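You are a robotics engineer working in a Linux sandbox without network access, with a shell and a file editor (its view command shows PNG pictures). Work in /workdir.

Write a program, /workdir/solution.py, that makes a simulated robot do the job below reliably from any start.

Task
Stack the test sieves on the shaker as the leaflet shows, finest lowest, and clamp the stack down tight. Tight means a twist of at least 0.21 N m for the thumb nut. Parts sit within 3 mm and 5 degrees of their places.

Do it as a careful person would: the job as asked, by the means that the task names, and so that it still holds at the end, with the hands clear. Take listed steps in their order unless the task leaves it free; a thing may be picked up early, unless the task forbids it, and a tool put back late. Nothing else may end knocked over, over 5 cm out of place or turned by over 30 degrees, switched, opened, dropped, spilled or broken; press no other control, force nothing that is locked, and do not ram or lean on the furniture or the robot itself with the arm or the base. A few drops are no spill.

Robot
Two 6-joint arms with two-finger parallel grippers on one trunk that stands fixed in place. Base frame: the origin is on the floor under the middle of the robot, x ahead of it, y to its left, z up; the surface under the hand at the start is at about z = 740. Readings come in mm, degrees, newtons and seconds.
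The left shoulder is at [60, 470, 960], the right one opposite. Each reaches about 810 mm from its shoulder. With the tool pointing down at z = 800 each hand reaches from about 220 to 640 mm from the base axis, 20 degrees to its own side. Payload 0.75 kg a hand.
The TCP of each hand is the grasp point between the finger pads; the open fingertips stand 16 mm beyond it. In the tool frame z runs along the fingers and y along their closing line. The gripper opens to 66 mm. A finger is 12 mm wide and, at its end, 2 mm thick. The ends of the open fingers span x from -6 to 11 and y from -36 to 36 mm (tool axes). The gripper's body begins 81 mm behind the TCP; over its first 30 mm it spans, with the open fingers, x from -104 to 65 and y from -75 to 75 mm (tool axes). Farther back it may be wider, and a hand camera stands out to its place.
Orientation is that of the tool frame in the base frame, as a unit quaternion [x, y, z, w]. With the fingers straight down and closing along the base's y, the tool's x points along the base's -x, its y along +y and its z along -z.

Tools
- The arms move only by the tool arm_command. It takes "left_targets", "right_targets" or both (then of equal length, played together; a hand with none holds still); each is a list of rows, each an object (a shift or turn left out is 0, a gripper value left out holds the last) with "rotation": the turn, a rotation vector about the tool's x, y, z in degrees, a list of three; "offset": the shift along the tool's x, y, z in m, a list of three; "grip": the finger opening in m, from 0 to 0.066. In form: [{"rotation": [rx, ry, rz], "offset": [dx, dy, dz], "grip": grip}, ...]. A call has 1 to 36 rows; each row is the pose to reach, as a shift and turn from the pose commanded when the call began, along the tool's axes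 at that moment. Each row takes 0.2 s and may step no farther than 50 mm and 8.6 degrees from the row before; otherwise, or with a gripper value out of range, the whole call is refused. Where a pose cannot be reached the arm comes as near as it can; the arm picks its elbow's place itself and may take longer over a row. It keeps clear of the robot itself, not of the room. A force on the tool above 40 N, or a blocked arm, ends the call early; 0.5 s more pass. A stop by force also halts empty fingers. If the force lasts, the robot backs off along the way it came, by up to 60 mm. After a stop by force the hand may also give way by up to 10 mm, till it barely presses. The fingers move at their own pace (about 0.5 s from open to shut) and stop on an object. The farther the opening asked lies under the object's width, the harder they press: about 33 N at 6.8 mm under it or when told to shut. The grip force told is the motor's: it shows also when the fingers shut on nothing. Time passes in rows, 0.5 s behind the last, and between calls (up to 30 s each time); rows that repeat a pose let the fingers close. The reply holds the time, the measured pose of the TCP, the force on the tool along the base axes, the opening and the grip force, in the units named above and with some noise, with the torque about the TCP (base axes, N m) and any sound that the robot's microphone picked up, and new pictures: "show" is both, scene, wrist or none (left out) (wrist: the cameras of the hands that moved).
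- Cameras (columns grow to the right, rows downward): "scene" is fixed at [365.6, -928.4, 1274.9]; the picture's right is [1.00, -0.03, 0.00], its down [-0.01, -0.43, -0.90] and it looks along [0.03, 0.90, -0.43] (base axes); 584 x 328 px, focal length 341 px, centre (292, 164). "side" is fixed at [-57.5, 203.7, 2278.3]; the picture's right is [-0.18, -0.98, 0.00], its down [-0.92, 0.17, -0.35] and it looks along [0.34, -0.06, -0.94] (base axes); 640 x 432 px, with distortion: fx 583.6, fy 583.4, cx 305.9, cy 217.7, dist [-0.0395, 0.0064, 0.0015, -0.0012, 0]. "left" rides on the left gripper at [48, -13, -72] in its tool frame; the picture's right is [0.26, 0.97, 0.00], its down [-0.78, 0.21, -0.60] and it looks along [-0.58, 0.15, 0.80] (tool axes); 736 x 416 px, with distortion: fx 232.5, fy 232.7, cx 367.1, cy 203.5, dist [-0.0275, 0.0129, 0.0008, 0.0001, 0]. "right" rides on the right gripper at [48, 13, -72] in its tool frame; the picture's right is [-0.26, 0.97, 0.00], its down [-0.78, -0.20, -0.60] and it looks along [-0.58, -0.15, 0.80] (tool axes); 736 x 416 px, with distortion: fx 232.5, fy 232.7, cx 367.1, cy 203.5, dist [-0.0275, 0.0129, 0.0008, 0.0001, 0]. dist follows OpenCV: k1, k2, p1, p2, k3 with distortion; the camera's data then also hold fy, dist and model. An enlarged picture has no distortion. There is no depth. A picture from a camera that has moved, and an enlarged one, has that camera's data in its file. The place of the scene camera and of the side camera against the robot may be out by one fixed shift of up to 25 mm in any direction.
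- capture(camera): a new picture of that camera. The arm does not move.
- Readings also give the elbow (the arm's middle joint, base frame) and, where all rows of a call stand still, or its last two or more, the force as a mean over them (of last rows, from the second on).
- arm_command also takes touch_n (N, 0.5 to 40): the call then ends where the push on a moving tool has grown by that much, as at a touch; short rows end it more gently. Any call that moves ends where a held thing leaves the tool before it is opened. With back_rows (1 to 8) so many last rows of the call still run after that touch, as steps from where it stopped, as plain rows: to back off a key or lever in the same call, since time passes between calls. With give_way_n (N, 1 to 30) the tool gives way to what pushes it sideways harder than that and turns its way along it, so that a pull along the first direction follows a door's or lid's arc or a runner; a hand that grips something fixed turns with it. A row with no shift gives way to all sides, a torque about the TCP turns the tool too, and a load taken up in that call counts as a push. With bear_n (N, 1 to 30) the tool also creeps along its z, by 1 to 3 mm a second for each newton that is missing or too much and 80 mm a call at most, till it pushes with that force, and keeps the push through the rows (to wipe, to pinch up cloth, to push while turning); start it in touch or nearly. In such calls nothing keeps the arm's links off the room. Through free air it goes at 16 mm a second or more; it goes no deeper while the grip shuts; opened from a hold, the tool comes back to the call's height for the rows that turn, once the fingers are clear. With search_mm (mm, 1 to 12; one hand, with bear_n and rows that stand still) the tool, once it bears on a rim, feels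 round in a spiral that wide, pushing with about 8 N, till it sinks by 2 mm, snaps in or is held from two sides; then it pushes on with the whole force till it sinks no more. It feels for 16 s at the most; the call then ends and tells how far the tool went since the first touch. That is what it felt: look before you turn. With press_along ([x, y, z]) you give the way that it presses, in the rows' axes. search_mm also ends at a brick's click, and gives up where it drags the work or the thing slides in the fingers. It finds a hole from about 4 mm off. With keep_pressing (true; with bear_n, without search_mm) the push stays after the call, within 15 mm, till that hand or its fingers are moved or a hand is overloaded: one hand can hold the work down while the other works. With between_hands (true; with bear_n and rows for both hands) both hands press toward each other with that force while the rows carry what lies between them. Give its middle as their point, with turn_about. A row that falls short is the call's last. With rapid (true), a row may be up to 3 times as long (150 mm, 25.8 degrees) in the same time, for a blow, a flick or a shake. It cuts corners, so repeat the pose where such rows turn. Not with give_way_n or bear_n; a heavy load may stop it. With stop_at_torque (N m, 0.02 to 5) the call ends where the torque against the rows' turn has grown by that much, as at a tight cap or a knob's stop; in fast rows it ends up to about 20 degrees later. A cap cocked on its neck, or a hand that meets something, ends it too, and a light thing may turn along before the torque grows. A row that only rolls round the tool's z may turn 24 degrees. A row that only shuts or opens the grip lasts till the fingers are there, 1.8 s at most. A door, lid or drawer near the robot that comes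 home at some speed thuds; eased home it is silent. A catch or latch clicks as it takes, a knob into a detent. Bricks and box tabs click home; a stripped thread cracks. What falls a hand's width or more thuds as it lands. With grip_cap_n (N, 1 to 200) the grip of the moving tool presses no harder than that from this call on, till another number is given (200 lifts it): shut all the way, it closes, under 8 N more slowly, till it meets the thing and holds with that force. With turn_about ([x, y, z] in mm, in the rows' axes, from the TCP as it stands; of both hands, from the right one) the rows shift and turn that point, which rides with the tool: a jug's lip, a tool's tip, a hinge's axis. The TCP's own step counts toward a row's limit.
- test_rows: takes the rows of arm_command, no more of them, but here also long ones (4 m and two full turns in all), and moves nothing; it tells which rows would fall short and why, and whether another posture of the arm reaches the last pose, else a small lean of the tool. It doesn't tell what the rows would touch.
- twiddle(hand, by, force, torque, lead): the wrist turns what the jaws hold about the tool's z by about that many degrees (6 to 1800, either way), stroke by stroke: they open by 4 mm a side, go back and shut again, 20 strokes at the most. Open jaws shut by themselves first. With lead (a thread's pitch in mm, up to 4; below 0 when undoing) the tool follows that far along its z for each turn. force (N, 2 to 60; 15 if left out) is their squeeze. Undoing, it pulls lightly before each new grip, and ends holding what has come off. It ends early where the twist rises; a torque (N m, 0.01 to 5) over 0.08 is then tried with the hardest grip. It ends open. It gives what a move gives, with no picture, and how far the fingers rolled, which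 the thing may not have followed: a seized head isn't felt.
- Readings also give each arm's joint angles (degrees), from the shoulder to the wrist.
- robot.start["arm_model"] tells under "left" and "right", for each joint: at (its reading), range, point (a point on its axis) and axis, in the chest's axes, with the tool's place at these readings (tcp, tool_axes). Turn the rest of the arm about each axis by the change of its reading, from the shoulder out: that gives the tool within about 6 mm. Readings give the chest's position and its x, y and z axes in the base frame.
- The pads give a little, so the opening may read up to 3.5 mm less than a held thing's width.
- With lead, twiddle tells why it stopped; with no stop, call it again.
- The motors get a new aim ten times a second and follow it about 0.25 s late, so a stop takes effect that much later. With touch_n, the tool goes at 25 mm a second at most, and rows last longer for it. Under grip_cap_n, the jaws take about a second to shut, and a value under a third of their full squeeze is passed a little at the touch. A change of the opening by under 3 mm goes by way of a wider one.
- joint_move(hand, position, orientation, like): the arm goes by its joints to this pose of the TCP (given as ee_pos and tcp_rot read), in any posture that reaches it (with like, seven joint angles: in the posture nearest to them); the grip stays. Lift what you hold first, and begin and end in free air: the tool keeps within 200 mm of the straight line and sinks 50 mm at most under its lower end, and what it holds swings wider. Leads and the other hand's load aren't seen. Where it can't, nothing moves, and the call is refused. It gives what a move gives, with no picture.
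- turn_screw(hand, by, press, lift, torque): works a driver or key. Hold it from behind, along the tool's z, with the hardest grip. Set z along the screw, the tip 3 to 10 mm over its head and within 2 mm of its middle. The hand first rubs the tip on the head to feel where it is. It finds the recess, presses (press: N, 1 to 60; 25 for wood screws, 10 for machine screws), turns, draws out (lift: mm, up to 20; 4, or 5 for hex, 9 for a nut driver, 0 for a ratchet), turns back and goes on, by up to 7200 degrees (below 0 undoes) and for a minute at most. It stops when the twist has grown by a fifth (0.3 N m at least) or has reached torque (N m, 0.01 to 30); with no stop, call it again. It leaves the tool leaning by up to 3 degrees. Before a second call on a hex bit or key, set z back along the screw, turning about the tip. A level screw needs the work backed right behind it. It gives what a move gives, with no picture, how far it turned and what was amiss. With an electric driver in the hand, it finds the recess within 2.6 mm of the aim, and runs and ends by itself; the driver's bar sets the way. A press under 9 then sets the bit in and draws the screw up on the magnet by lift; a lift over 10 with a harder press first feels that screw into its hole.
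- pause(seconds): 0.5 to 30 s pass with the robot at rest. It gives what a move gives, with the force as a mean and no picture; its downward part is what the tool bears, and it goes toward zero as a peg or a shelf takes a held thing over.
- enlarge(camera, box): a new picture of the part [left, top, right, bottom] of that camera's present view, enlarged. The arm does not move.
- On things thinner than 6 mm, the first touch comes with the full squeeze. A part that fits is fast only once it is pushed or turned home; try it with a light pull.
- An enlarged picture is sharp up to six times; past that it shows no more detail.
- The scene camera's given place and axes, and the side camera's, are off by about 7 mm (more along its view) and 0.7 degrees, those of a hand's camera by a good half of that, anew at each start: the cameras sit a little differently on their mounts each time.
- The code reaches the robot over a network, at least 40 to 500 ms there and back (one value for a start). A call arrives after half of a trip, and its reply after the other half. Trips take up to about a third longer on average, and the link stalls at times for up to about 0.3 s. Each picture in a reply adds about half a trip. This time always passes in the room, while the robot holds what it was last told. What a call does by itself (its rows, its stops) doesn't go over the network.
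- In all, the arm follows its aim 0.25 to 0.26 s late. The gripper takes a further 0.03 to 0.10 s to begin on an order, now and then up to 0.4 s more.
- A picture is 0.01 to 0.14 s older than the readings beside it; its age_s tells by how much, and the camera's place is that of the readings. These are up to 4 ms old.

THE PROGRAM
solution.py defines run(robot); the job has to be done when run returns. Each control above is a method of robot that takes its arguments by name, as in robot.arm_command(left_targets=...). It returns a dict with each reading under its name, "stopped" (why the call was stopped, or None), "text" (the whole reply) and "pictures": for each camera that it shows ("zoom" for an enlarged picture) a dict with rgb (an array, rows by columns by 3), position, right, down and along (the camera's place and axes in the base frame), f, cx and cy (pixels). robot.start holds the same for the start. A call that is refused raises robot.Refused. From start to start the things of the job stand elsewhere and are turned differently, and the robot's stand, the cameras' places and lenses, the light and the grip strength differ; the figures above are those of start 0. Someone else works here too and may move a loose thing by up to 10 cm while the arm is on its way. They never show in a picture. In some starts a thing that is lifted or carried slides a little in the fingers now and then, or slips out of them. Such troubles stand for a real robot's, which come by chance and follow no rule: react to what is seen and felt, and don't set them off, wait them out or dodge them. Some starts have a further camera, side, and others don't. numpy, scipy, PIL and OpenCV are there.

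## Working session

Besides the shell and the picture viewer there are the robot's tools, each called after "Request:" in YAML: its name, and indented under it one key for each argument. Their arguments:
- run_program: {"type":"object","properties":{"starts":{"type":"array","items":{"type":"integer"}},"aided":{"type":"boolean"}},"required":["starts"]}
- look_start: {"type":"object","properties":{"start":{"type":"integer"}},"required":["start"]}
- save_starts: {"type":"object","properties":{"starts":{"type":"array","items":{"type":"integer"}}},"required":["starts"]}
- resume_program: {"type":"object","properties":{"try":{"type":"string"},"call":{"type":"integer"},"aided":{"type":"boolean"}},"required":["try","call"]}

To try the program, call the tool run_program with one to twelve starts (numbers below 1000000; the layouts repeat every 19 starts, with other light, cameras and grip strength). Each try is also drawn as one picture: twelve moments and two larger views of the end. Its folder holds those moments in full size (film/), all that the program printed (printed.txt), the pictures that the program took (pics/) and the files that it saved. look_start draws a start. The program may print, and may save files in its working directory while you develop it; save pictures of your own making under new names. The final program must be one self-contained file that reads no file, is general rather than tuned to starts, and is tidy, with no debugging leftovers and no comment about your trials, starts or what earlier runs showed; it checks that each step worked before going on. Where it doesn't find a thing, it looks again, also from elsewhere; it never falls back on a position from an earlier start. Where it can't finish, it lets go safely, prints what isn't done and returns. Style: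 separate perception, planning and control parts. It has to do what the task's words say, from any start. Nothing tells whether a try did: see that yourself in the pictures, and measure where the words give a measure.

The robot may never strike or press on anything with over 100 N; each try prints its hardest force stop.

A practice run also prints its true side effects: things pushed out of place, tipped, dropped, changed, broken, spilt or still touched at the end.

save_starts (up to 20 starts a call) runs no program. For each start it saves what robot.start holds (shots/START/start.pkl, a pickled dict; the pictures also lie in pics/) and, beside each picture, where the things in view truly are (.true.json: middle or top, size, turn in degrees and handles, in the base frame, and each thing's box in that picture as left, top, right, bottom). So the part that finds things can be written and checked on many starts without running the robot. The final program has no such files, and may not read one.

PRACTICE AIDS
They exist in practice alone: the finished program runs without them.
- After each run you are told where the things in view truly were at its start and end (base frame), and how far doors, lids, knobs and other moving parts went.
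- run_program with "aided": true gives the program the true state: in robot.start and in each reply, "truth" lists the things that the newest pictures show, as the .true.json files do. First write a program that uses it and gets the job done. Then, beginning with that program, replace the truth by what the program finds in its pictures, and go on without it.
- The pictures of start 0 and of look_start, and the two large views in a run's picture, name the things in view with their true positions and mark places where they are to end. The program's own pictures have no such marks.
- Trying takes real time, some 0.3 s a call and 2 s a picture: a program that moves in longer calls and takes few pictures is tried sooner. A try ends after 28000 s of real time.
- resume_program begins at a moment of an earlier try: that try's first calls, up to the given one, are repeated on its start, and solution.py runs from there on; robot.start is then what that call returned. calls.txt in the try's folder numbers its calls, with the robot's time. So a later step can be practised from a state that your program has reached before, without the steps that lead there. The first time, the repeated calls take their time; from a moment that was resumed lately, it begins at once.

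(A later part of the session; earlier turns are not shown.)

```bash
cd /workdir && cat src/h_job.py
```

```text
# --------------------------------------------------------------------- job

class Job:
    STATIONS = [("left", 440, 110, 10), ("left", 335, 110, 0), ("left", 335, 480, 0), ("left", 440, 480, 10),
                ("right", 335, -290, 0), ("right", 440, -290, 10), ("right", 335, -110, 0), ("right", 410, -110, 10),
                ("left", 440, 300, 10), ("left", 335, 300, 0), ("right", 440, -470, 10), ("right", 335, -470, 0)]
    ROUNDS = [(-15, 0), (15, 16), (-40, 8)]
    SIDE = {"left": 1, "right": -1}
    ASIDE = [(0, 0), (0, 0), (0, 0), (-1, 0.6), (1, 0.6), (0, -1.2)]
    DRIFTS, TIGHT = (2.2, 2.4, 2.6), 0.21

    def __init__(self, robot):
        start = robot.start
        self.robot = robot
        self.belief = Belief({hand: Chain(start["arm_model"][hand], start["chest position"]) for hand in HANDS},
                             {hand: inv(read_tool(start, hand)) @ read_camera(start["pictures"][hand]) for hand in HANDS}, SHAPES)
        self.bodies, self.scene, self.planner = self.belief.bodies, Scene(self.belief), Planner(self.belief)
        self.shaker = self.bodies["shaker"]
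        self.arms = {hand: Arm(robot, hand, self.belief) for hand in HANDS}
        self.eyes = Eyes(robot, self.arms)
        self.parked, self.tight, self.studs, self.rake_rest = set(), set(), {}, None

    # Moving

    def go(self, hand, goal, opening=None):
        """Takes one hand to a pose by a free way, after getting the other out of the way."""
        for other in set(HANDS) - {hand} - self.parked:
            self.park(other)
        self.parked.discard(hand)
        self.travel(self.arms[hand], goal, opening)

    def travel(self, arm, goal, opening=None):
        if not arm.aim_known:
            arm.reset_aim()
        with self.planner.minding(OTHER[arm.hand]):
            path = self.planner.route(arm.hand, goal, max(opening or 0, arm.opening))
        arm.follow(path, grip=opening)

    def park(self, hand):
        self.travel(self.arms[hand], shift(320, 430 * self.SIDE[hand], 1080) @ tool_down(0))
        self.parked.add(hand)

    # Looking

    def tour(self, stations):
        """Yields pictures of the table, taken from one station after another."""
        for (swing, farther), (hand, x, y, lean) in itertools.product(self.ROUNDS, stations):
            pose = shift(x, y, 1060 - lean) @ tool_down(self.SIDE[hand] * swing * DEG, (lean + farther) * DEG)
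            if self.planner.cost(hand, pose, 4, rises=(0,)) < math.inf:
                self.go(hand, pose, 4)
                yield self.eyes.picture(hand, Eyes.AHEAD)

    def search(self, body, least):
        """Looks for a part that has fallen, from the stations near by, and then from a second side."""
        if body.pose is not None or body.fell is None:
            return
        x, y = body.fell[:2, 3]
        rests = np.r_[self.scene.rests(body.shape, (x, y)), [body.fell]]
        for view in self.tour(sorted(self.STATIONS, key=lambda at: math.hypot(at[1] + 6 * at[3] - x, at[2] - y))[:4]):
            self.scene.track(view, self.shaker, 0.8, 0.2)
            if self.scene.find_fallen(view, body, rests, least):
                self.inspect(body, [self.belief.camera(view.hand)[:3, 3]])
                return

    def survey(self, wanted):
        """Looks over the table until these things are found."""
        for body in wanted:
            self.search(body, 0.63)
        views = self.tour(self.STATIONS)
        while any(body.pose is None for body in wanted) and (view := next(views, None)):
            self.scene.sweep(view)
            self.read_labels(view)
            if self.shaker.pose is not None:
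                self.planner.fence()
        for body in wanted:
            self.search(body, 0.53)
            if body.pose is None:
                raise Trouble(f"the {body.name} is not to be seen")

    def read_labels(self, view):
        for name in RINGS[1:]:
            body = self.bodies[name]
            if body.pose is not None and not (body.label_known or body.placed or body.holder) and self.scene.shown(view, body) > 0.8:
                self.scene.read_label(view, body)

    def inspect(self, body, eyes=()):
        """Takes a close look at a part on the table, from elsewhere than these eyes; returns the picture."""
        options = {hand: self.planner.viewpoint(hand, body.pose[:3, 3], 4, 18 * DEG, (160, 220, 300),
                                                lambda eye: sum(9 for other in eyes if norm(eye - other) < 60))
                   for hand in HANDS}
        hand = min(HANDS, key=lambda hand: options[hand][0])
        if options[hand][1] is not None:
            self.go(hand, options[hand][1], 4)
            view = self.eyes.on(hand, body)
            self.find_again(view, body)
            return view

    def find_labels(self, body):
        """Looks at a sieve from one or two sides, to find its labels."""
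        eyes = []
        while body.name in RINGS[1:] and not body.label_known and len(eyes) < 2:
            view = self.inspect(body, eyes)
            if view is None:
                return
            eyes.append(self.belief.camera(view.hand)[:3, 3])
            self.scene.read_label(view, body)

    def watcher(self, arm, angle):
        """Brings the other hand to where it sees this one's load from the side, and returns it.

        It looks at about this angle to the holder's own view.
        """
        other, target = self.arms[OTHER[arm.hand]], self.belief.place(arm.load)[:3, 3]
        across = (turn_z(heading(arm.tool()) + angle))[:3, 1]
        with self.planner.minding(arm.hand):
            _, tool = self.planner.viewpoint(other.hand, target, 66, 55 * DEG, (260, 330, 400),
                                             lambda eye: 4 * abs((eye - target) @ across / norm(eye - target)))
        if tool is None:
            raise Trouble(f"no view of the {arm.load.name} from the side")
        self.parked.discard(other.hand)
        self.travel(other, tool, 66)
        return other

    def find_again(self, view, body):
        """Tracks a part that should stand on the table, or gives it up for lost."""
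        if not self.scene.track(view, body, 0.65):
            body.pose = None
            if body.fell is None:
                self.scene.sweep(self.eyes.picture(view.hand))
            raise Trouble(f"the {body.name} is not where it was")

    def holds(self, arm, view):
        return arm.opening > arm.load.shape.width - 5 and self.scene.track_load(view, arm.load)

    def check_load(self, arm, view):
        if not self.holds(arm, view):
            raise Trouble(f"the {arm.load.name} is not in the hand")

    def track_stack(self, view):
        placed = sorted((body for body in self.belief.known() if body.placed), key=lambda body: body.pose[2, 3])
        for body in [self.shaker] + placed[-3 if self.bodies["yoke"].placed else -2:]:
            self.scene.track(view, body, 0.7, 0.04 if body is self.shaker else 0.12)
        for y in (-Shaker.span, Shaker.span) if self.bodies["cover"].placed else ():
            self.scene.track(view, self.shaker, 0.7, 0.15, Stud(y))

    # Picking and placing

    def come_down(self, arm, goal, opening, look, spot=Fingers.pinch[:3, 3], heights=(45, 17)):
        """Brings the tool down to goal(), looking from two heights on the way; spot is the point that matters."""
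        high, low = (shift(z=height) for height in heights)
        self.go(arm.hand, high @ goal(), opening)
        look()
        arm.dock(low @ goal(), spot, 0)
        look()
        arm.settle(low @ goal(), spot, 1.5, 3, 1.5 * DEG, 3)
        arm.sink(-arm.miss(goal(), spot)[2])

    def approach(self, body, grip, aside=np.zeros(3)):
        """Brings the open fingers round a part; a hook sets in aside from the part's middle."""
        arm, spin = self.arms[grip.hand], grip.spin - heading(body.pose)
        self.come_down(arm, lambda: shift(*aside) @ grip.spun(heading(body.pose) + spin).tool(body.pose), grip.shape.opening,
                       lambda: self.find_again(self.eyes.on(arm.hand, body), body))

    def hold(self, arm, body, pose, doubt):
        """Notes that the fingers have closed on a part, which is now about at pose."""
        arm.load, body.placed, body.fell = body, False, None
        self.belief.assume(body, inv(arm.tool()) @ pose, doubt * np.array((1.2, 1.2, 0.8, 1.5, 1.5, 0.7)), arm.hand)

    def pick(self, body, grip, aside=np.zeros(3)):
        arm = self.arms[grip.hand]
        self.approach(body, grip, aside)
        arm.grip(0)
        drawn = aside + (grip.shape.pinch[0] - body.shape.pinch[0]) * toward(grip.spin)
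        self.hold(arm, body, shift(*drawn) @ body.pose, 1 + norm(drawn) / 15)
        arm.lift(22)
        self.check_load(arm, self.eyes.on(arm.hand, body))
        body.sightings.clear()

    def release(self, arm, rest, spread):
        """Opens the fingers and lifts them off the part, which should stay at rest."""
        body = arm.load
        arm.grip(body.shape.opening)
        arm.load = None
        self.belief.assume(body, rest, spread)
        arm.lift(30)
        return self.scene.track(self.eyes.on(arm.hand, body), body, 0.65)

    def leave(self, arm):
        """Lets go of a part that stands on the table."""
        body, now = arm.load, self.belief.place(arm.load)
        if not self.release(arm, upright(*now[:2, 3], TABLE_Z + body.shape.height, heading(now)), (2, 2, 0.1, 0.1, 0.1, 1)):
            body.lose(now)

    def set_down(self, arm, spot):
        body = arm.load
        self.go(arm.hand, shift(z=25) @ spot @ inv(body.pose))
        self.check_load(arm, self.eyes.on(arm.hand, body))
        arm.dock(shift(z=8) @ spot @ inv(body.pose), body.pose[:3, 3], 0)
        arm.sink(self.belief.place(body)[2, 3] - spot[2, 3] + 2.5)
        self.leave(arm)

    def recover(self):
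        """Gets both hands empty."""
        for arm in self.arms.values():
            body = arm.load
            if not arm.aim_known and arm.shut:
                arm.reset_aim()
            if body and not self.holds(arm, self.eyes.on(arm.hand, body)):
                body.lose(self.belief.place(body))
                arm.load = None
            if arm.load and self.rake_rest:
                self.lay_rake_down(arm)
            elif arm.load:
                arm.lift(body.shape.entry + 10)
                self.set_down(arm, self.planner.resting_place(arm.hand, body))
            elif arm.shut:
                arm.grip(min(arm.opening + 18, 66))
                arm.lift(30)
        self.rake_rest = None

    def seat(self, body, yaw=0.0):
        """Where a part belongs, a nut before it is turned down; yaw counts from the shaker's x."""
        if body.name in NUTS:
            return self.shaker.pose @ upright(0, self.studs[body.name], Shaker.tip + Nut.height - Nut.entry, yaw)
        order = STACK + ("yoke",)
        below = [self.bodies[name] for name in order[:order.index(body.name)]]
        height = Shaker.ring + sum(part.shape.pitch for part in below + [body])
        off = np.zeros(2)
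        if below and body.name in STACK:
            off = (inv(self.shaker.pose) @ below[-1].pose)[:2, 3]
            off *= max(0, 1 - 0.4 / (norm(off) + 1e-9))
        return self.shaker.pose @ upright(*off, height, yaw)

    def look_at_load(self, arm, watcher):
        view = self.eyes.on(arm.hand, arm.load)
        self.check_load(arm, view)
        self.track_stack(view)
        if watcher:
            view = self.eyes.on(watcher.hand, arm.load)
            self.track_stack(view)
            self.scene.track(view, arm.load, 0.7)

    def line_up(self, arm, watcher, goal):
        """Brings the held part to goal(), looking and correcting, and tells whether it got there."""
        body = arm.load
        for _ in range(5):
            self.look_at_load(arm, watcher)
            tool, spot = goal() @ inv(body.pose), carry(body.pose, np.array([0, 0, -body.shape.height]))
            if arm.chain.room(self.belief.posture_for(arm.hand, tool)) < 0:
                raise Trouble(f"the {body.name} does not reach its place as it lies in the fingers")
            close = arm.near(tool, spot, 2.5, 4, 2 * DEG)
            if not arm.near(tool, spot, 5, 8, 4 * DEG):
                arm.dock(shift(z=2) @ tool, spot, 0)
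            elif arm.settle(tool, spot, 0.65, 1.8, 1.0 * DEG) and close:
                break
        return arm.near(tool, spot, 2.5, 4, 2 * DEG)

    def lower(self, arm, goal):
        """Lowers the held part, first only a little way in, and tells whether it got down into its seat."""
        body = arm.load

        def height():
            return self.belief.place(body)[2, 3] - goal[2, 3]

        arm.sink(height() - body.shape.entry + 3.5)
        if height() > body.shape.entry - 1.7 and body.name not in STACK:
            arm.feel_down()
        for push, enough in body.shape.pushes:
            if height() > body.shape.entry - 1.2:
                break
            if height() + push > 1.5:
                arm.sink(height() + push)
            if height() < enough:
                return True
        arm.lift(goal[2, 3] + body.shape.entry + 9 - (self.belief.tool(arm.hand, arm.plan) @ body.pose)[2, 3])
        return False

    def centre(self, arm, goal):
        """Each ring has some play in the one below: draws the held one to the shaker's axis, and keeps it down."""
        for _ in range(4):
            off = (inv(self.shaker.pose) @ self.belief.place(arm.load))[:2, 3]
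            height = self.belief.place(arm.load)[2, 3] - goal[2, 3]
            if norm(off) < 1.0 and height < 2.6:
                break
            way = -self.shaker.pose[:3, :2] @ off * min(1, 1.5 / norm(off)) - (0, 0, max(0, height - 0.5))
            arm.step_to(self.belief.posture_for(arm.hand, shift(*way) @ self.belief.tool(arm.hand, arm.plan)))

    def insert(self, arm, yaw):
        """Brings the held part into its seat, and sees that it stays there."""
        body, watcher = arm.load, None
        entry = body.shape.entry

        def goal(rise):
            return shift(z=rise) @ self.seat(body, yaw)

        self.go(arm.hand, goal(entry + 20) @ inv(body.pose))
        if body.name not in STACK:
            self.look_at_load(arm, self.watcher(arm, 0))
        for attempt, aside in enumerate(self.ASIDE):
            if body.name not in STACK or attempt > 1:
                watcher = self.watcher(arm, (attempt + 1) * 90 * DEG)
            if self.line_up(arm, watcher, lambda: shift(*aside) @ goal(entry + 2.5)) and self.lower(arm, goal(0)):
                break
        else:
            self.planner.shun(arm.hand, arm.tool())
            raise Trouble(f"the {body.name} does not go in")
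        if body.name in STACK[1:]:
            self.centre(arm, goal(0))
        seen = self.release(arm, goal(0), body.shape.settling)
        off = inv(goal(0)) @ body.pose
        if not seen or abs(off[2, 3]) > 1.8 or off[2, 3] + body.shape.radius * math.sin(tilt(off)) > 3.4:
            self.planner.shun(arm.hand, arm.tool())
            body.lose(body.pose)
            raise Trouble(f"the {body.name} does not sit in its place")
        self.belief.assume(body, goal(0) @ upright(*off[:2, 3], 0, heading(off)), (0.25, 0.25, 0.1, 0.1, 0.1, 0.3))
        body.placed = True

    def take(self, body, end, endings):
        """Gets a part into a hand with one of the grips that work at the pose end, by way of stopovers if need be.

        Returns the arm, and the part's heading when it is there.
        """
        for _ in range(4):
            self.survey([body])
            self.find_labels(body)
            move = self.planner.move(body, end, endings)
            if not move:
                self.fetch(body)
                continue
            arm, yaw = self.arms[move.grip.hand], heading(body.pose) + move.turn
            self.pick(body, move.grip)
            if move.spot is None:
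                return arm, yaw
            self.set_down(arm, move.spot @ turn_z(yaw))
        raise Trouble(f"the {body.name} does not get to its place")

    def stack(self, body):
        seat = self.seat(body, 90 * DEG if body.name == "yoke" else 0)
        arm, yaw = self.take(body, seat, self.planner.seat_grips(body, seat))
        self.insert(arm, yaw - heading(self.shaker.pose))

    def unstack(self, body):
        """Takes the top part off the shaker and puts it on the table."""
        if body.placed:
            body.placed, body.fell = False, body.pose
        if body.fell is not None:
            self.survey([body])
            grips = self.planner.seat_grips(body, body.pose)
            if not grips:
                raise Trouble(f"the {body.name} cannot be taken off")
            self.pick(body, grips[0][1])
            self.recover()

    def drift(self):
        """Looks from both sides how far the top of the stack stands off the shaker's axis."""
        cover, sieve = self.bodies["cover"], self.bodies[RINGS[-1]]
        self.belief.loosen(cover, (2.5, 2.5, 0, 0, 0, 0))
        self.belief.loosen(sieve, (2.5, 2.5, 0, 0, 0, 0))
        for hand in HANDS:
            _, tool = self.planner.viewpoint(hand, cover.pose[:3, 3], 66, 55 * DEG, (210, 260, 330), lambda eye: 0)
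            if tool is not None:
                self.go(hand, tool, 66)
                self.track_stack(self.eyes.on(hand, cover, self.bodies["yoke"]))
        under = upright(*cover.pose[:2, 3], sieve.pose[2, 3], heading(sieve.pose))
        self.belief.assume(sieve, under, (0.6, 0.6, 0.1, 0.1, 0.1, 0.3))
        return norm((inv(self.shaker.pose) @ cover.pose)[:2, 3])

    # Fetching from behind the shaker

    def move_away(self, body):
        """Takes a part to a free place at the front, and tells whether an ordinary grip could."""
        move = self.planner.removal(body)
        if move:
            yaw = heading(body.pose) + move.turn
            self.pick(body, move.grip)
            self.set_down(self.arms[move.grip.hand], move.spot @ turn_z(yaw))
        return bool(move)

    def hook_out(self, body):
        """Takes a far ring to a free place near by, and tells whether a finger could hook it."""
        grip, aside = self.planner.hooking(body) if body.name in RINGS else (None, None)
        if grip:
            self.pick(body, grip, aside)
            self.set_down(self.arms[grip.hand], self.planner.resting_place(grip.hand, body))
        return bool(grip)

    def pivot(self, arm, angle, lean):
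        """Swings the held yoke between the fingers, about its tip, which rests on the table."""
        yoke, tool = arm.load, self.belief.tool(arm.hand, arm.plan)
        arc = Rake.arc(tool, tool @ yoke.pose, angle, lean)
        arm.follow([self.belief.posture_for(arm.hand, pose) for pose in arc[1:]], 12.0)
        yoke.pose = inv(arc[-1]) @ Rake.stood(tool @ yoke.pose, angle)
        self.belief.loosen(yoke, (2, 0.5, 2, 1.5, 3, 1), Fingers.pinch)

    def take_rake(self, yoke):
        """Takes the yoke by one end with a light grip, stands it up and then holds it fast."""
        grip = self.planner.rake_grip(yoke)
        arm, lean = self.arms[grip.hand], Rake.raised_lean - grip.lean
        self.belief.respin(yoke, grip.spin - heading(yoke.pose))
        self.approach(yoke, grip)
        self.rake_rest = yoke.pose, lean
        try:
            arm.grip(0, grip_cap_n=Rake.light_grip)
            self.hold(arm, yoke, yoke.pose, 1)
            self.pivot(arm, Rake.raised, lean)
        finally:
            arm.grip(0, grip_cap_n=200)
        arm.lift(22)
        self.check_load(arm, self.eyes.on(arm.hand, yoke))
        return arm

    def lay_rake_down(self, arm):
        yoke, (rest, lean) = arm.load, self.rake_rest
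        self.go(arm.hand, shift(z=25) @ Rake.stood(rest, Rake.raised) @ inv(yoke.pose))
        arm.lift(-25)
        self.pivot(arm, -Rake.raised, -lean)
        self.rake_rest = None
        self.leave(arm)

    def rake_out(self, body):
        """Draws a part out from behind the shaker with the yoke, pull by pull."""
        yoke = self.bodies["yoke"]
        self.survey([yoke, body])
        arm = self.take_rake(yoke)

        def look():
            view = self.eyes.on(arm.hand, yoke, body)
            self.check_load(arm, view)
            if self.scene.shown(view, body) > 0.6:
                self.find_again(view, body)

        for _ in range(8):
            angles, way = self.planner.raking(yoke, body)
            self.come_down(arm, lambda: Rake.behind(body, *angles) @ inv(yoke.pose), None, look,
                           carry(yoke.pose, Rake.tip), (36, 22))
            arm.slide(way * (1 + Rake.slack / norm(way)), 8.0)
            arm.slide(-way * Rake.slack / norm(way) + (0, 0, 24), 12.0)
            self.belief.assume(body, shift(*way) @ body.pose, (18, 18, 0.1, 0.1, 0.1, 1))
            body.label_known = False
            look()
            if self.planner.handy(body, 1.5 * Planner.ROOMY):
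                break
        self.lay_rake_down(arm)
        self.inspect(body)

    def fetch(self, body):
        """Brings a part that is hard to reach nearer, in the plainest way that will do."""
        for _ in range(3):
            self.survey([body])
            if self.move_away(body) or self.hook_out(body):
                return
            if body.name == "yoke" or self.bodies["yoke"].placed:
                break
            self.rake_out(body)
        raise Trouble(f"the {body.name} does not come within reach")

    def prepare(self, body, *means):
        """Uses the first of these means that works on a part that the stack, or the yoke on it, would cut off."""
        def step():
            self.survey([body])
            return self.planner.handy(body) or any(way(body) for way in means)

        with suppress(Trouble):
            self.persist(step, tries=4)

    # Screwing

    def gap_under(self, arm, nut):
        """Looks how far a nut on its stud still is above the yoke."""
        self.belief.loosen(nut, (0, 0, 1.2, 0, 0, 0))
        view = self.eyes.on(arm.hand, nut)
        self.track_stack(view)
        return (inv(self.shaker.pose) @ nut.pose)[2, 3] - Nut.height - Shaker.shoulder - Yoke.height

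    def swing(self, arm, nut, grips, press=0.0, **options):
        """Takes the hand round a nut's axis through these grips."""
        arm.follow([self.belief.posture_for(arm.hand, shift(z=-press) @ grip.tool(nut.pose)) for grip in grips],
                   swing=8 * DEG, **options)

    def stroke(self, arm, nut, sweep, press):
        """Grips the nut, turns it on and goes back; tells whether it turned freely all the way."""
        arm.settle(sweep[0].tool(nut.pose), Fingers.pinch[:3, 3], 2.5, 2.5, 2 * DEG, 2)
        arm.grip(0)
        try:
            self.swing(arm, nut, sweep[1:], press, stop_at_torque=0.3)
        except Stopped:
            arm.grip(Nut.opening)
            arm.reset_aim()
            spin = heading(arm.tool() @ turn_y(math.pi))
            self.swing(arm, nut, [grip for grip in sweep[::-1] if grip.spin > spin] or sweep[:1])
            return False
        arm.grip(Nut.opening)
        nut.pose = shift(z=-Nut.lead * (sweep[0].spin - sweep[-1].spin) / (2 * math.pi)) @ nut.pose
        self.swing(arm, nut, sweep[-2::-1])
        return True

    def tighten(self, arm, nut, sweep):
        """Turns the nut on in small steps, and tells what twist it bore beyond the joints' friction."""
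        start = max(1, len(sweep) // 2 - 3)
        self.swing(arm, nut, sweep[1:start + 1])
        friction, twists = arm.wrench[5], [0.0]
        arm.grip(0)
        for spin in np.arange(sweep[start].spin, max(sweep[-1].spin, sweep[start].spin - 55 * DEG), -3 * DEG)[1:]:
            self.swing(arm, nut, [sweep[0].spun(spin)])
            twists.append(arm.wrench[5] - friction)
            if min(twists[-2:]) > 2 * self.TIGHT:
                break
        arm.grip(Nut.opening)
        self.swing(arm, nut, [grip for grip in sweep[::-1] if grip.spin > spin])
        return sorted(twists)[-2]

    def screw(self, nut):
        """Runs a nut down its stud, stroke by stroke, and tightens it.

        A twist that is only a little over the one asked for has to be felt twice.
        """
        sweep = self.planner.sweep(nut)
        arm, twists = self.arms[sweep[0].hand], [0.0]
        self.go(arm.hand, shift(z=25) @ sweep[0].tool(nut.pose), Nut.opening)
        gap = self.gap_under(arm, nut)
        arm.dock(sweep[0].tool(nut.pose), Fingers.pinch[:3, 3], 0)
        for _ in range(24):
            strokes = math.ceil(min(1.2, max(gap, 0.1) / Nut.lead) * 2 * math.pi / (sweep[0].spin - sweep[-1].spin))
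            free = all(self.stroke(arm, nut, sweep, 2.0 if gap > 5 else 0.0) for _ in range(strokes))
            before, gap = gap, self.gap_under(arm, nut)
            if gap < 1.5 and (not free or gap > before - 0.15):
                twists.append(self.tighten(arm, nut, sweep))
                if twists[-1] > 1.45 * self.TIGHT or min(twists[-2:]) > 1.15 * self.TIGHT:
                    return arm.lift(35)
        raise Trouble(f"the {nut.name} does not get tight")

    # The whole job

    def persist(self, step, *arguments, tries=8):
        """Does a step, and after trouble clears up and does it again."""
        for tries_left in reversed(range(tries)):
            try:
                self.recover()
                return step(*arguments)
            except (Trouble, self.robot.Refused, np.linalg.LinAlgError) as trouble:
                if not tries_left:
                    raise Trouble(str(trouble)) from trouble

    def begin(self):
        for hand in HANDS:
            self.scene.track_fingers(self.eyes.lenses[hand])
        self.persist(self.survey, self.bodies.values(), tries=2)
        for name in STACK + NUTS:
            self.prepare(self.bodies[name], self.move_away, self.hook_out)

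    def build(self):
        for name in STACK:
            self.persist(self.stack, self.bodies[name])

    def bridge(self):
        """Puts the yoke on. If the stack then leans, takes the yoke off again and sets the cover anew."""
        cover, yoke = self.bodies["cover"], self.bodies["yoke"]
        for name in NUTS:
            self.prepare(self.bodies[name], self.fetch)
        self.persist(self.stack, yoke)
        for limit in self.DRIFTS:
            if self.persist(self.drift) < limit:
                return
            self.persist(self.unstack, yoke)
            cover.placed, cover.fell = False, cover.pose
            self.persist(self.stack, cover)
            self.persist(self.stack, yoke)

    def clamp(self):
        nuts = sorted((self.bodies[name] for name in NUTS), key=lambda nut: 0 if nut.pose is None else nut.pose[1, 3])
        self.studs = {nuts[0].name: -Shaker.span, nuts[1].name: Shaker.span}
        for nut in nuts:
            self.persist(self.stack, nut)
            self.persist(self.screw, nut)
            self.tight.add(nut.name)

    def undone(self):
        return ([f"{name} not in place" for name in STACK + ("yoke",) + NUTS if not self.bodies[name].placed]
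                + [f"{name} not tight" for name in NUTS if name not in self.tight])

    def run(self):
        try:
            self.begin()
            self.build()
            self.bridge()
            self.clamp()
            print("The sieves are stacked and clamped.")
        except Trouble as trouble:
            print(f"Not finished: {trouble}. Left: {', '.join(self.undone())}.")
        for hand in HANDS:
            try:
                self.persist(self.park, hand, tries=3)
            except Trouble as trouble:
                print(f"The {hand} hand is not clear: {trouble}.")


def run(robot):
    Job(robot).run()
```

```bash
cd /workdir && cat src/d_vision.py src/e_scene.py
```

```text
class View:
    """A picture from a hand's camera. Points are given in the camera's frame."""

    def __init__(self, hand, picture, opening):
        self.hand, self.rgb, self.opening = hand, np.asarray(picture["rgb"]), opening
        self.size = np.array(self.rgb.shape[1::-1])
        self.focal = np.array([picture["f"], picture.get("fy", picture["f"])])
        self.centre = np.array([picture["cx"], picture["cy"]]) - 0.5
        self.dist = picture.get("dist", np.zeros(5))
        self.tone = 16 * np.sqrt(self.rgb.astype(np.float32) + 8)
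        self.fields = {}

    def project(self, points):
        flat = np.clip(points[..., :2] / np.maximum(points[..., 2:], 1e-3), -3, 3)
        x, y = flat[..., 0], flat[..., 1]
        k1, k2, p1, p2, k3 = self.dist
        r = x * x + y * y
        scale = 1 + r * (k1 + r * (k2 + r * k3))
        return self.centre + self.focal * np.stack([x * scale + 2 * p1 * x * y + p2 * (r + 2 * x * x),
                                                    y * scale + 2 * p2 * x * y + p1 * (r + 2 * y * y)], -1)

    def contains(self, points, border=4):
        pixels = self.project(points)
        return ((pixels > border) & (pixels < self.size - 1 - border)).all(-1) & (points[..., 2] > 10)

    def field(self, blur):
        if blur not in self.fields:
            self.fields[blur] = cv2.GaussianBlur(edge_field(self.tone), (0, 0), blur)
        return self.fields[blur]

    def nearest_edges(self, pixels, normals, spread):
        """For each pixel, the offset along its normal to the likeliest edge, and that edge's weight."""
        width = int(2.5 * spread) + 1
        across = pixels[:, None] + np.arange(-width - 4, width + 5)[:, None] * normals[:, None]
        along = (normals[:, ::-1] * (1, -1))[:, None]
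        profile = sum(sample(self.tone, across + k * along) for k in range(-2, 3)) / 5
        slope = norm(gaussian_filter1d(profile, 0.9, axis=1, order=1), axis=-1)[:, 3:-3]
        before, here, after = slope[:, :-2], slope[:, 1:-1], slope[:, 2:]
        peak = (here >= before) & (here > after) & (here > 1.2)
        offset = np.arange(-width, width + 1) + peak * (before - after) / (2 * np.minimum(before - 2 * here + after, -1e-6))
        weight = peak * here / (here + 4) * np.exp(-0.5 * (offset / spread) ** 2)
        best = np.arange(len(pixels)), weight.argmax(1)
        return offset[best], weight[best]


def sample(image, pixels):
    return cv2.remap(image, pixels.astype(np.float32), None, cv2.INTER_LINEAR, borderMode=cv2.BORDER_REPLICATE)


def edge_field(tone):
    """Edge strength, from 0 to 1, as a vector at twice the angle of the edge's normal."""
    smooth = cv2.GaussianBlur(tone, (0, 0), 0.8)
    gx, gy = cv2.Sobel(smooth, -1, 1, 0) / 8, cv2.Sobel(smooth, -1, 0, 1) / 8
    field = np.dstack([(gx * gx - gy * gy).sum(2), (2 * gx * gy).sum(2)])
    slope = np.sqrt(norm(field, axis=2, keepdims=True))
    return field / (slope * (slope + 5) + 1e-6)


def doubled(normals):
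    return np.c_[normals[:, 0] ** 2 - normals[:, 1] ** 2, 2 * normals[:, 0] * normals[:, 1]]


def extent(pixels):
    """The share of these pixels that lie apart. An outline seen edge-on shrinks to a line, which fits any edge."""
    return len(np.unique(np.rint(pixels / 3) @ (1, 1000))) / len(pixels)


class Match:
    """A shape laid over a picture, and moved until its edges lie on the picture's."""
    DRAWS = np.random.default_rng(0).standard_normal((4000, 6))

    def __init__(self, view, shape, expected, cov, screens):
        self.view, self.shape, self.screens = view, shape, screens
        self.expected, self.cov = expected, cov + np.diag([1e-4] * 3 + [1e-8] * 3)
        self.pose, self.score, self.support, self.share = expected, -np.inf, 0.0, 0.0
        self.information, self.pull = np.zeros((6, 6)), np.zeros(6)
        edges = self._visible(expected)
        if len(edges) < 12:
            return
        self.extent = extent(view.project(carry(expected, edges[:, :3])))
        best = self._search(expected, edges, None)
        for _ in range(3):
            if best[2] > 0.97:
                break
            again = self._search(best[0], edges, 5.0)
            if again[1] < best[1] + 0.01:
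                break
            best = again
        self.pose = best[0]
        edges = self._visible(self.pose)
        if len(edges) >= 12:
            self.middle = edges[:, :3].mean(0)
            self.pose, self.score, self.support, self.information, self.pull = self._refine(self.pose, edges, (1.5, 1.2, 1.2))

    def _visible(self, pose):
        edges = self.shape.edges(inv(pose)[:3, 3])
        points = carry(pose, edges[:, :3])
        shown = self.view.contains(points)
        shown[shown] = unscreened(points[shown], self.screens)
        self.share = shown.sum() / max(len(shown), 1)
        return edges[shown]

    def _linearise(self, pose, edges):
        """Pixels, edge normals, and the pixels' motion with the pose."""
        points = carry(pose, edges[:, :3])
        pixels = self.view.project(points)
        by_shift = np.stack([self.view.project(points + 0.01 * axis) - pixels for axis in pose[:3, :3].T], -1) / 0.01
        motion = np.concatenate([by_shift, np.cross(edges[:, None, :3], by_shift)], -1)
        if not self.shape.period:
            motion[..., 5] = 0
        normals = (by_shift @ edges[:, 3:, None])[:, ::-1, 0] * (1, -1)
        return pixels, normals / (norm(normals, axis=1, keepdims=True) + 1e-9), motion

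    def _search(self, pose, edges, within):
        """Draws poses round this one, at most some pixels away, and refines those that best fit the blurred edges."""
        pixels, normals, motion = self._linearise(pose, edges[::1 + len(edges) // 110])
        metric = np.einsum("nij,nik->jk", motion, motion) / len(pixels)
        cov = inv(inv(self.cov) + metric / within ** 2 * 2) if within else self.cov
        spread = math.sqrt(np.trace(metric @ cov) / 2)
        draws = self.DRAWS[:int(min(4000, 300 + 200 * spread))]
        steps = 1.2 * draws @ np.linalg.cholesky(cov).T
        moves = np.einsum("nij,mj->mni", motion, steps)
        blur = float(np.clip(round(spread / 5), 1, 6))
        fits = (sample(self.view.field(blur), pixels + moves) * doubled(normals)).sum(2).mean(1)
        fits *= np.exp(-0.008 * (draws ** 2).sum(1))
        starts = [pose]
        for _ in range(int(min(6, 2 * spread))):
            best = fits.argmax()
            starts.append(pose @ to_pose(steps[best]))
            fits[norm(moves - moves[best], axis=2).mean(1) < 1.5 * blur] = -np.inf
        spreads = np.linspace(1 + 1.3 * blur, 1.2, 4)
        return max((self._refine(start, edges, spreads) for start in starts), key=lambda result: result[1])

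    def _refine(self, pose, edges, spreads):
        prior = inv(self.cov)
        for spread in spreads:
            pixels, normals, motion = self._linearise(pose, edges)
            rows = np.einsum("ni,nij->nj", normals, motion)
            offsets, weights = self.view.nearest_edges(pixels, normals, spread)
            away, step = to_step(inv(self.expected) @ pose), np.zeros(6)
            for _ in range(3):
                trust = weights / (1 + ((offsets - rows @ step) / max(0.6, spread / 2.5)) ** 2)
                information, pull = rows.T @ (rows * trust[:, None]), rows.T @ (trust * offsets)
                step = np.linalg.solve(information + prior, pull - prior @ away)
            pose = pose @ to_pose(step)
        score = weights.mean() * min(1, 1.3 * extent(pixels) / self.extent) - 0.002 * (away + step) @ prior @ (away + step)
        return pose, score, (weights > 0.2).mean(), information, pull - information @ step


def unscreened(points, screens):
    """Which points no screen hides. A screen: solids, their frame's view of the camera, and a margin."""
    free = np.ones(len(points), bool)
    for solids, camera, margin in screens:
        local = carry(camera, points)
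        for solid in solids:
            free &= ~hidden_by(solid, local, camera[:3, 3], margin)
    return free


RINGS = ("pan", "purple", "blue", "green", "yellow", "orange", "red", "black")
HUES = {"purple": 268, "blue": 214, "green": 135, "yellow": 47, "orange": 24, "red": 2}
STACK = RINGS + ("cover",)
NUTS = ("first nut", "second nut")
SHAPES = {"shaker": Shaker(), "pan": Pan(), **{name: Sieve() for name in RINGS[1:]},
          "cover": Cover(), "yoke": Yoke(), **{name: Nut() for name in NUTS}}


class Scene:
    """Finds the things in pictures and keeps the belief about them up to date."""
    CORNER, CELLS, CELL = np.array([200.0, -680.0]), (330, 760), 2.0
    ON_TABLE, FALLEN = (40, 40, 0.1, 0.1, 0.1, 4), (5, 5, 5, 7, 7, 4)
    STEADY, SLID = (0.5, 0.3, 0.5, 0.7, 1.2, 0.7), (3, 0.6, 3.5, 3, 12, 4)

    def __init__(self, belief):
        self.belief, self.bodies = belief, belief.bodies

    def screens(self, view, body=None):
        camera = self.belief.camera(view.hand)
        found = [(other.shape.solids, inv(self.belief.place(other)) @ camera, -1.0)
                 for other in self.belief.known() if other is not body]
        return found + [(Fingers(opening).solids, inv(self.belief.tool(hand)) @ camera, 1.0)
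                        for hand, opening in self.belief.openings.items()]

    def match(self, view, body, within=None, detail=None):
        """Fits a body, or a detail of it, in a picture; within says how many mm off its line of sight it may lie."""
        pose, motion = self.belief.sight(view.hand, body)
        cov = motion @ self.belief.cov @ motion.T
        if within:
            ray = inv(pose)[:3, 3] / norm(pose[:3, 3])
            across = np.c_[np.eye(3) - np.outer(ray, ray), np.zeros((3, 3))]
            cov = cov - cov @ across.T @ np.linalg.solve(across @ cov @ across.T + within ** 2 * np.eye(3), across @ cov)
        return Match(view, detail or body.shape, pose, cov, [] if body.slot is None else self.screens(view, body))

    def track(self, view, body, support=0.6, share=0.25, detail=None):
        match = self.match(view, body, detail=detail)
        found = match.support >= support and match.share >= share
        if found:
            self.belief.absorb(view.hand, body, match)
            body.quality = max(body.quality, match.score * match.share)
        return found

    def track_load(self, view, body):
        """Tracks a held part, which lies about as before or has slid in the fingers."""
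        before, fits = self.belief.cov.copy(), []
        for spread, handicap in ((self.STEADY, 0), (self.SLID, 0.02)):
            self.belief.cov = before.copy()
            self.belief.loosen(body, spread, Fingers.pinch)
            match = self.match(view, body)
            fits.append((match.score - handicap, self.belief.cov))
        self.belief.cov = max(fits, key=lambda fit: fit[0])[1]
        return self.track(view, body, 0.65, 0.12)

    def track_fingers(self, view):
        fingers = Body("fingers", Fingers(view.opening), None)
        fingers.pose, fingers.holder = np.eye(4), view.hand
        return self.track(view, fingers, 0.8)

    def shown(self, view, body):
        """The share of a body's outline that a picture should show."""
        points = carry(self.belief.sight(view.hand, body)[0], body.shape.stencil[::4, :3])
        return (view.contains(points) & unscreened(points, self.screens(view, body))).mean()

    def candidates(self, view, shape, count):
        """The places on the table where the shape's outline best fits the picture, as seen from above."""
        top = TABLE_Z + shape.height
        cells = np.stack(np.indices(self.CELLS), -1) * self.CELL + self.CORNER
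        points = carry(inv(self.belief.camera(view.hand)),
                       np.dstack([cells, np.full(self.CELLS, top + shape.stencil[0, 2])]))
        valid = cv2.erode(view.contains(points).astype(np.uint8), np.ones((5, 5)))
        field = cv2.GaussianBlur(edge_field(sample(view.tone, view.project(points))) * valid[..., None], (0, 0), 1.0)
        half = int(shape.radius / self.CELL) + 2
        yaws = np.arange(0, shape.period, 4 * DEG) if shape.period else [0.0]
        best, best_yaw = np.zeros(self.CELLS), np.zeros(self.CELLS)
        for yaw in yaws:
            spots = np.rint(carry(turn_z(yaw), shape.stencil[:, :3])[:, :2] / self.CELL).astype(int) + half
            along = carry(turn_z(yaw), shape.stencil[:, 3:])
            kernel = np.zeros((2 * half + 1, 2 * half + 1, 2), np.float32)
            np.add.at(kernel, tuple(spots.T), doubled(along[:, :2] * (1, -1)) / len(spots))
            fit = sum(cv2.filter2D(field[..., i], -1, kernel[..., i], borderType=cv2.BORDER_CONSTANT) for i in (0, 1))
            best_yaw[fit > best] = yaw
            best = np.maximum(best, fit)
        peaks = np.argwhere((best == maximum_filter(best, 15)) & (best > 0.3))
        peaks = sorted(map(tuple, peaks), key=lambda cell: -best[cell])
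        poses = [upright(*cells[cell], top, best_yaw[cell]) for cell in peaks]
        return [pose for pose in poses if not self.taken(pose, shape)][:count]

    def taken(self, pose, shape):
        """Whether a known thing stands where this one would."""
        girth = shape.half_width if isinstance(shape, Yoke) else min(shape.radius, 60)
        points = pose[None, :3, 3] + np.array([[0, 0, 0], [0, 0, -8], [0, 0, -16]])
        return any(distance_to(solid, carry(inv(other.pose), points)).min() < 0.6 * girth
                   for other in self.belief.known() if other.holder is None for solid in other.shape.solids)

    def colours(self, view, match, points):
        """The colours at these points of a matched body, over the colour of the table around it."""
        eye, shape = inv(match.pose)[:3, 3], match.shape
        around = np.vstack([circle(shape.radius + gap, -shape.height, 40) for gap in (14, 24)])[:, :3]
        around = around[~hidden_by(shape.solids[0], around, eye, 3)]
        found = []
        for group in (points, around):
            group = carry(match.pose, group)
            group = group[view.contains(group, 1) & unscreened(group, match.screens)]
            if not len(group):
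                return np.zeros((1, 3))
            found.append(sample(view.rgb, view.project(group)[None])[0].astype(float))
        table = found[1][found[1].sum(1) >= np.median(found[1].sum(1))]
        return found[0] / np.maximum(np.median(table, 0), 1)

    def paint(self, view, match):
        """Hue, saturation and lightness of a matched body."""
        eye, shape = inv(match.pose)[:3, 3], match.shape
        if isinstance(shape, Sieve):
            spots = np.vstack([circle(37.25, 0, 40), facing(circle(shape.radius, -9, 60), eye),
                               seen_into(circle(shape.bore, -8, 60), eye, shape.bore - 0.5)])
        elif isinstance(shape, Yoke):
            spots = outline(65, 6, 0, 5)
        else:
            spots = circle(0.7 * shape.radius, shape.stencil[0, 2], 40)
        colours = self.colours(view, match, spots[:, :3])
        chroma = np.ptp(colours, axis=1) / (colours.max(1) + 0.05)
        vivid = np.median(colours[chroma >= np.median(chroma)], 0)
        hue, saturation, _ = cv2.cvtColor(vivid.astype(np.float32)[None, None], cv2.COLOR_RGB2HSV)[0, 0]
        return hue, saturation, np.percentile(colours.mean(1), 30)

    def trial(self, view, name, pose, spread=ON_TABLE):
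        """Fits the named body at a candidate place, without changing the belief."""
        body = self.bodies[name]
        kept = body.pose, body.holder, self.belief.cov.copy()
        self.belief.assume(body, pose, spread)
        match = self.match(view, body, 9 if isinstance(body.shape, (Sieve, Cover, Nut)) else 4)
        body.pose, body.holder, self.belief.cov = kept
        return match

    def adopt(self, view, name, pose, match, spread=ON_TABLE):
        body = self.bodies[name]
        self.belief.assume(body, pose, spread)
        self.belief.absorb(view.hand, body, match)
        body.label_known, body.quality = False, match.score * match.share

    def find_shaker(self, view):
        for pose in self.candidates(view, SHAPES["shaker"], 3):
            pose = upright(*pose[:3, 3], wrap(heading(pose), math.pi))
            match = self.trial(view, "shaker", pose)
            if match.support > 0.8 and match.share > 0.3:
                self.adopt(view, "shaker", pose, match)
                return True
        return False

    def ring_name(self, view, match):
        hue, saturation, lightness = self.paint(view, match)
        if saturation > 0.28:
            return min(HUES, key=lambda name: abs(wrap(hue - HUES[name], 360)))
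        return "black" if lightness < 0.29 else "pan"

    def brassy(self, view, match):
        hue, saturation, lightness = self.paint(view, match)
        return 25 < hue < 70 and saturation > 0.15 or lightness > 1.1 and match.score > 0.7

    def clutter(self, view, match):
        """The share of a body's surroundings that is not plain table."""
        eye, shape = inv(match.pose)[:3, 3], match.shape
        around = np.vstack([circle(shape.radius + gap, -shape.height, 60) for gap in (14, 24)])[:, :3]
        points = carry(match.pose, around[~hidden_by(shape.solids[0], around, eye, 10)])
        points = points[view.contains(points) & unscreened(points, match.screens)]
        return (norm(sample(view.field(1.0), view.project(points)[None]), axis=2) > 0.45).mean() if len(points) else 1.0

    def identify(self, view, kind, pose):
        """The name, pose and match of what lies at a candidate place, if it is one of the parts."""
        poses = {name: upright(*pose[:2, 3], TABLE_Z + SHAPES[name].height, heading(pose)) for name in SHAPES}
        match = self.trial(view, kind, poses[kind])
        if match.share < 0.6 or kind != "yoke" and self.clutter(view, match) > 0.3:
            return None
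        if self.taken(self.belief.camera(view.hand) @ match.pose, match.shape):
            return None
        name = kind
        if kind == "black" and match.score > 0.3:
            name = self.ring_name(view, match)
            if name == "pan":
                rivals = {rival: self.trial(view, rival, poses[rival]) for rival in ("pan", "cover")}
                name = max(rivals, key=lambda rival: rivals[rival].score)
                match = rivals[name]
        elif kind in NUTS:
            if not self.brassy(view, match):
                return None
            name = next((nut for nut in NUTS if self.bodies[nut].pose is None), None)
        least = 0.48 if name in STACK else 0.6
        return (name, poses[name], match) if name and match.score > least else None

    def sweep(self, view):
        """Checks the parts that a picture should show on the table, and looks in it for the missing ones."""
        shaker = self.bodies["shaker"]
        if shaker.pose is None:
            if not self.find_shaker(view):
                return
        elif self.shown(view, shaker) > 0.3:
            self.track(view, shaker, 0.8, 0.2)
        eye = self.belief.camera(view.hand)[:2, 3]
        for body in sorted(self.belief.known(), key=lambda body: norm(body.pose[:2, 3] - eye)):
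            if body is not shaker and not body.placed and not body.holder and self.shown(view, body) > 0.8:
                if not self.track(view, body, 0.65):
                    body.pose = None
        for kind, names in (("black", STACK), (NUTS[0], NUTS), ("yoke", ("yoke",))):
            if any(self.bodies[name].pose is None or self.bodies[name].quality < 0.5 for name in names):
                for pose in self.candidates(view, SHAPES[kind], len(names) + 3):
                    found = not self.taken(pose, SHAPES[kind]) and self.identify(view, kind, pose)
                    if found and self.outdoes(self.bodies[found[0]], found[2]):
                        self.adopt(view, *found)

    @staticmethod
    def outdoes(body, match):
        return body.pose is None or not body.placed and not body.holder and match.score * match.share > body.quality + 0.05

    def relief(self, places):
        """The height of the table, or of what stands on it, at these places."""
        heights = np.full(len(places), TABLE_Z)
        for body in sorted((body for body in self.belief.known() if not body.holder), key=lambda body: body.pose[2, 3]):
            local = carry(inv(body.pose), np.c_[places, heights])[:, :2]
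            for solid in body.shape.solids:
                top = -solid[solid[:, 2].argmax(), 3]
                inside = distance_to(solid, np.c_[local, np.full(len(local), top - 0.1)]) < 0
                hollow = Sieve.floor[1] * (norm(local, axis=1) < Sieve.floor[0]) if body.name in RINGS else 0
                heights = np.where(inside, np.maximum(heights, body.pose[2, 3] + top + hollow), heights)
        return heights

    def rests(self, shape, centre, reach=200.0, step=4.0):
        """The poses in which a part can come to rest round a place: at each spot, those in which it lies lowest."""
        half = reach + shape.radius
        axis = np.arange(-half, half + 1, 2.0)
        grid = np.stack(np.meshgrid(axis, axis), -1)
        relief = self.relief(grid.reshape(-1, 2) + centre).reshape(grid.shape[:2]).astype(np.float32)
        spots = np.array(list(itertools.product(np.arange(-reach, reach + 1, step), repeat=2)))
        if shape.period:
            families = [[turn_z(yaw * DEG) @ turn_y(pitch * DEG) for pitch in range(-42, 43, 7)] for yaw in range(0, 180, 5)]
        else:
            families = [[turn_z(side) @ turn_y(pitch * DEG) @ turn_z(-side) for pitch in range(0, 71, 10)
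                         for side in np.linspace(0, 2 * math.pi, 1 + round(32 * math.sin(pitch * DEG)), endpoint=False)]]
        poses = []
        for family in families:
            attitudes = np.array([attitude @ shift(z=shape.height / 2) for attitude in family])
            hulls = [carry(attitude, shape.hull) for attitude in attitudes]
            heights = np.array([(sample(relief, (spots[:, None] + hull[:, :2] + half) / 2) - hull[:, 2]).max(1) for hull in hulls])
            which, where = np.nonzero(heights < heights.min(0) + 2.5)
            poses.append(attitudes[which])
            poses[-1][:, :3, 3] += np.c_[spots[where] + centre, heights[which, where]]
        return np.concatenate(poses)

    def find_fallen(self, view, body, rests, least):
        """Looks in a picture for a part that lies in about one of these poses, and fits with at least this score."""
        marks = body.shape.stencil[::len(body.shape.stencil) // 36]
        marks = np.c_[np.r_[marks[:, :3], marks[:, :3] + marks[:, 3:]], np.ones(2 * len(marks))]
        eye = self.belief.camera(view.hand)
        camera, sight = inv(eye), eye[:3, 3] - rests[:, :3, 3]
        rests = rests[view.contains(carry(camera, rests[:, :3, 3])) & ((sight * rests[:, :3, 2]).sum(1) > 0.45 * norm(sight, axis=1))]
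        fits = np.zeros(len(rests))
        for i in range(0, len(rests), 5000):
            pixels, ahead = np.split(view.project((camera @ rests[i:i + 5000] @ marks.T).transpose(0, 2, 1)[..., :3]), 2, 1)
            normals = (ahead - pixels).reshape(-1, 2)[:, ::-1] * (1, -1)
            normals = doubled(normals / (norm(normals, axis=1, keepdims=True) + 1e-9)).reshape(pixels.shape)
            fits[i:i + 5000] = (sample(view.field(2.5), pixels) * normals).sum(2).mean(1)
        found = []
        for _ in range(min(len(rests), 14)):
            pose = rests[fits.argmax()]
            fits[(norm(rests[:, :3, 3] - pose[:3, 3], axis=1) < 14) & (rests[:, :3, 2] @ pose[:3, 2] > 0.94)] = -np.inf
            match = self.trial(view, body.name, pose, self.FALLEN)
            score = match.score - sum(0.07 for place in body.sightings if norm(place - carry(eye, match.pose[:3, 3])) < 15)
            if match.share > 0.55 and score > least and self.could_be(view, body, match):
                found.append((score * min(match.share, 0.8), pose, match))
        if found:
            self.adopt(view, body.name, *max(found, key=lambda fit: fit[0])[1:], self.FALLEN)
            body.sightings.append(body.pose[:3, 3])
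        return bool(found)

    def could_be(self, view, body, match):
        """Whether a match has this part's colour, and is not another part over again."""
        pose = self.belief.camera(view.hand) @ match.pose
        middle = carry(pose, np.array([0, 0, -body.shape.height / 2]))
        if any(norm(carry(other.pose, np.array([0, 0, -other.shape.height / 2])) - middle) < 11
               and (other.name in NUTS) == (body.name in NUTS) for other in self.belief.known() if not other.holder):
            return False
        if body.name in NUTS:
            return self.brassy(view, match)
        return body.name not in RINGS or self.ring_name(view, match) == body.name

    def read_label(self, view, body):
        """Turns a sieve's frame so that its x runs through the two labels."""
        pose = self.belief.sight(view.hand, body)[0]
        wall = circle(body.shape.radius, -9, 360)
        sight = inv(pose)[:3, 3] - wall[:, :3]
        points = carry(pose, wall[:, :3])
        seen = (sight[:, :2] * wall[:, :2]).sum(1) > 0.12 * body.shape.radius * norm(sight, axis=1)
        seen &= view.contains(points) & unscreened(points, self.screens(view, body))
        if seen.sum() < 90:
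            return
        rows = np.stack([carry(pose @ shift(z=z), wall[seen, :3]) for z in np.linspace(-3.5, 3.5, 8)])
        colours = np.log(sample(view.rgb, view.project(rows)) + 5.0)
        white = (colours.min(2) - (0.8 * colours.max(2) if body.name in HUES else 0)).max(0)
        angles, yaws = np.arctan2(wall[seen, 1], wall[seen, 0]), np.arange(180) * DEG
        masks = (abs(wrap(angles - yaws[:, None], math.pi)) < body.shape.label).astype(float)
        masks -= masks.mean(1, keepdims=True)
        white -= white.mean()
        fits = masks @ white / (norm(masks, axis=1) * norm(white) + 1e-9)
        if fits.max() > 0.7 and white.std() > 0.1:
            self.belief.respin(body, yaws[fits.argmax()])
            body.label_known = True
```

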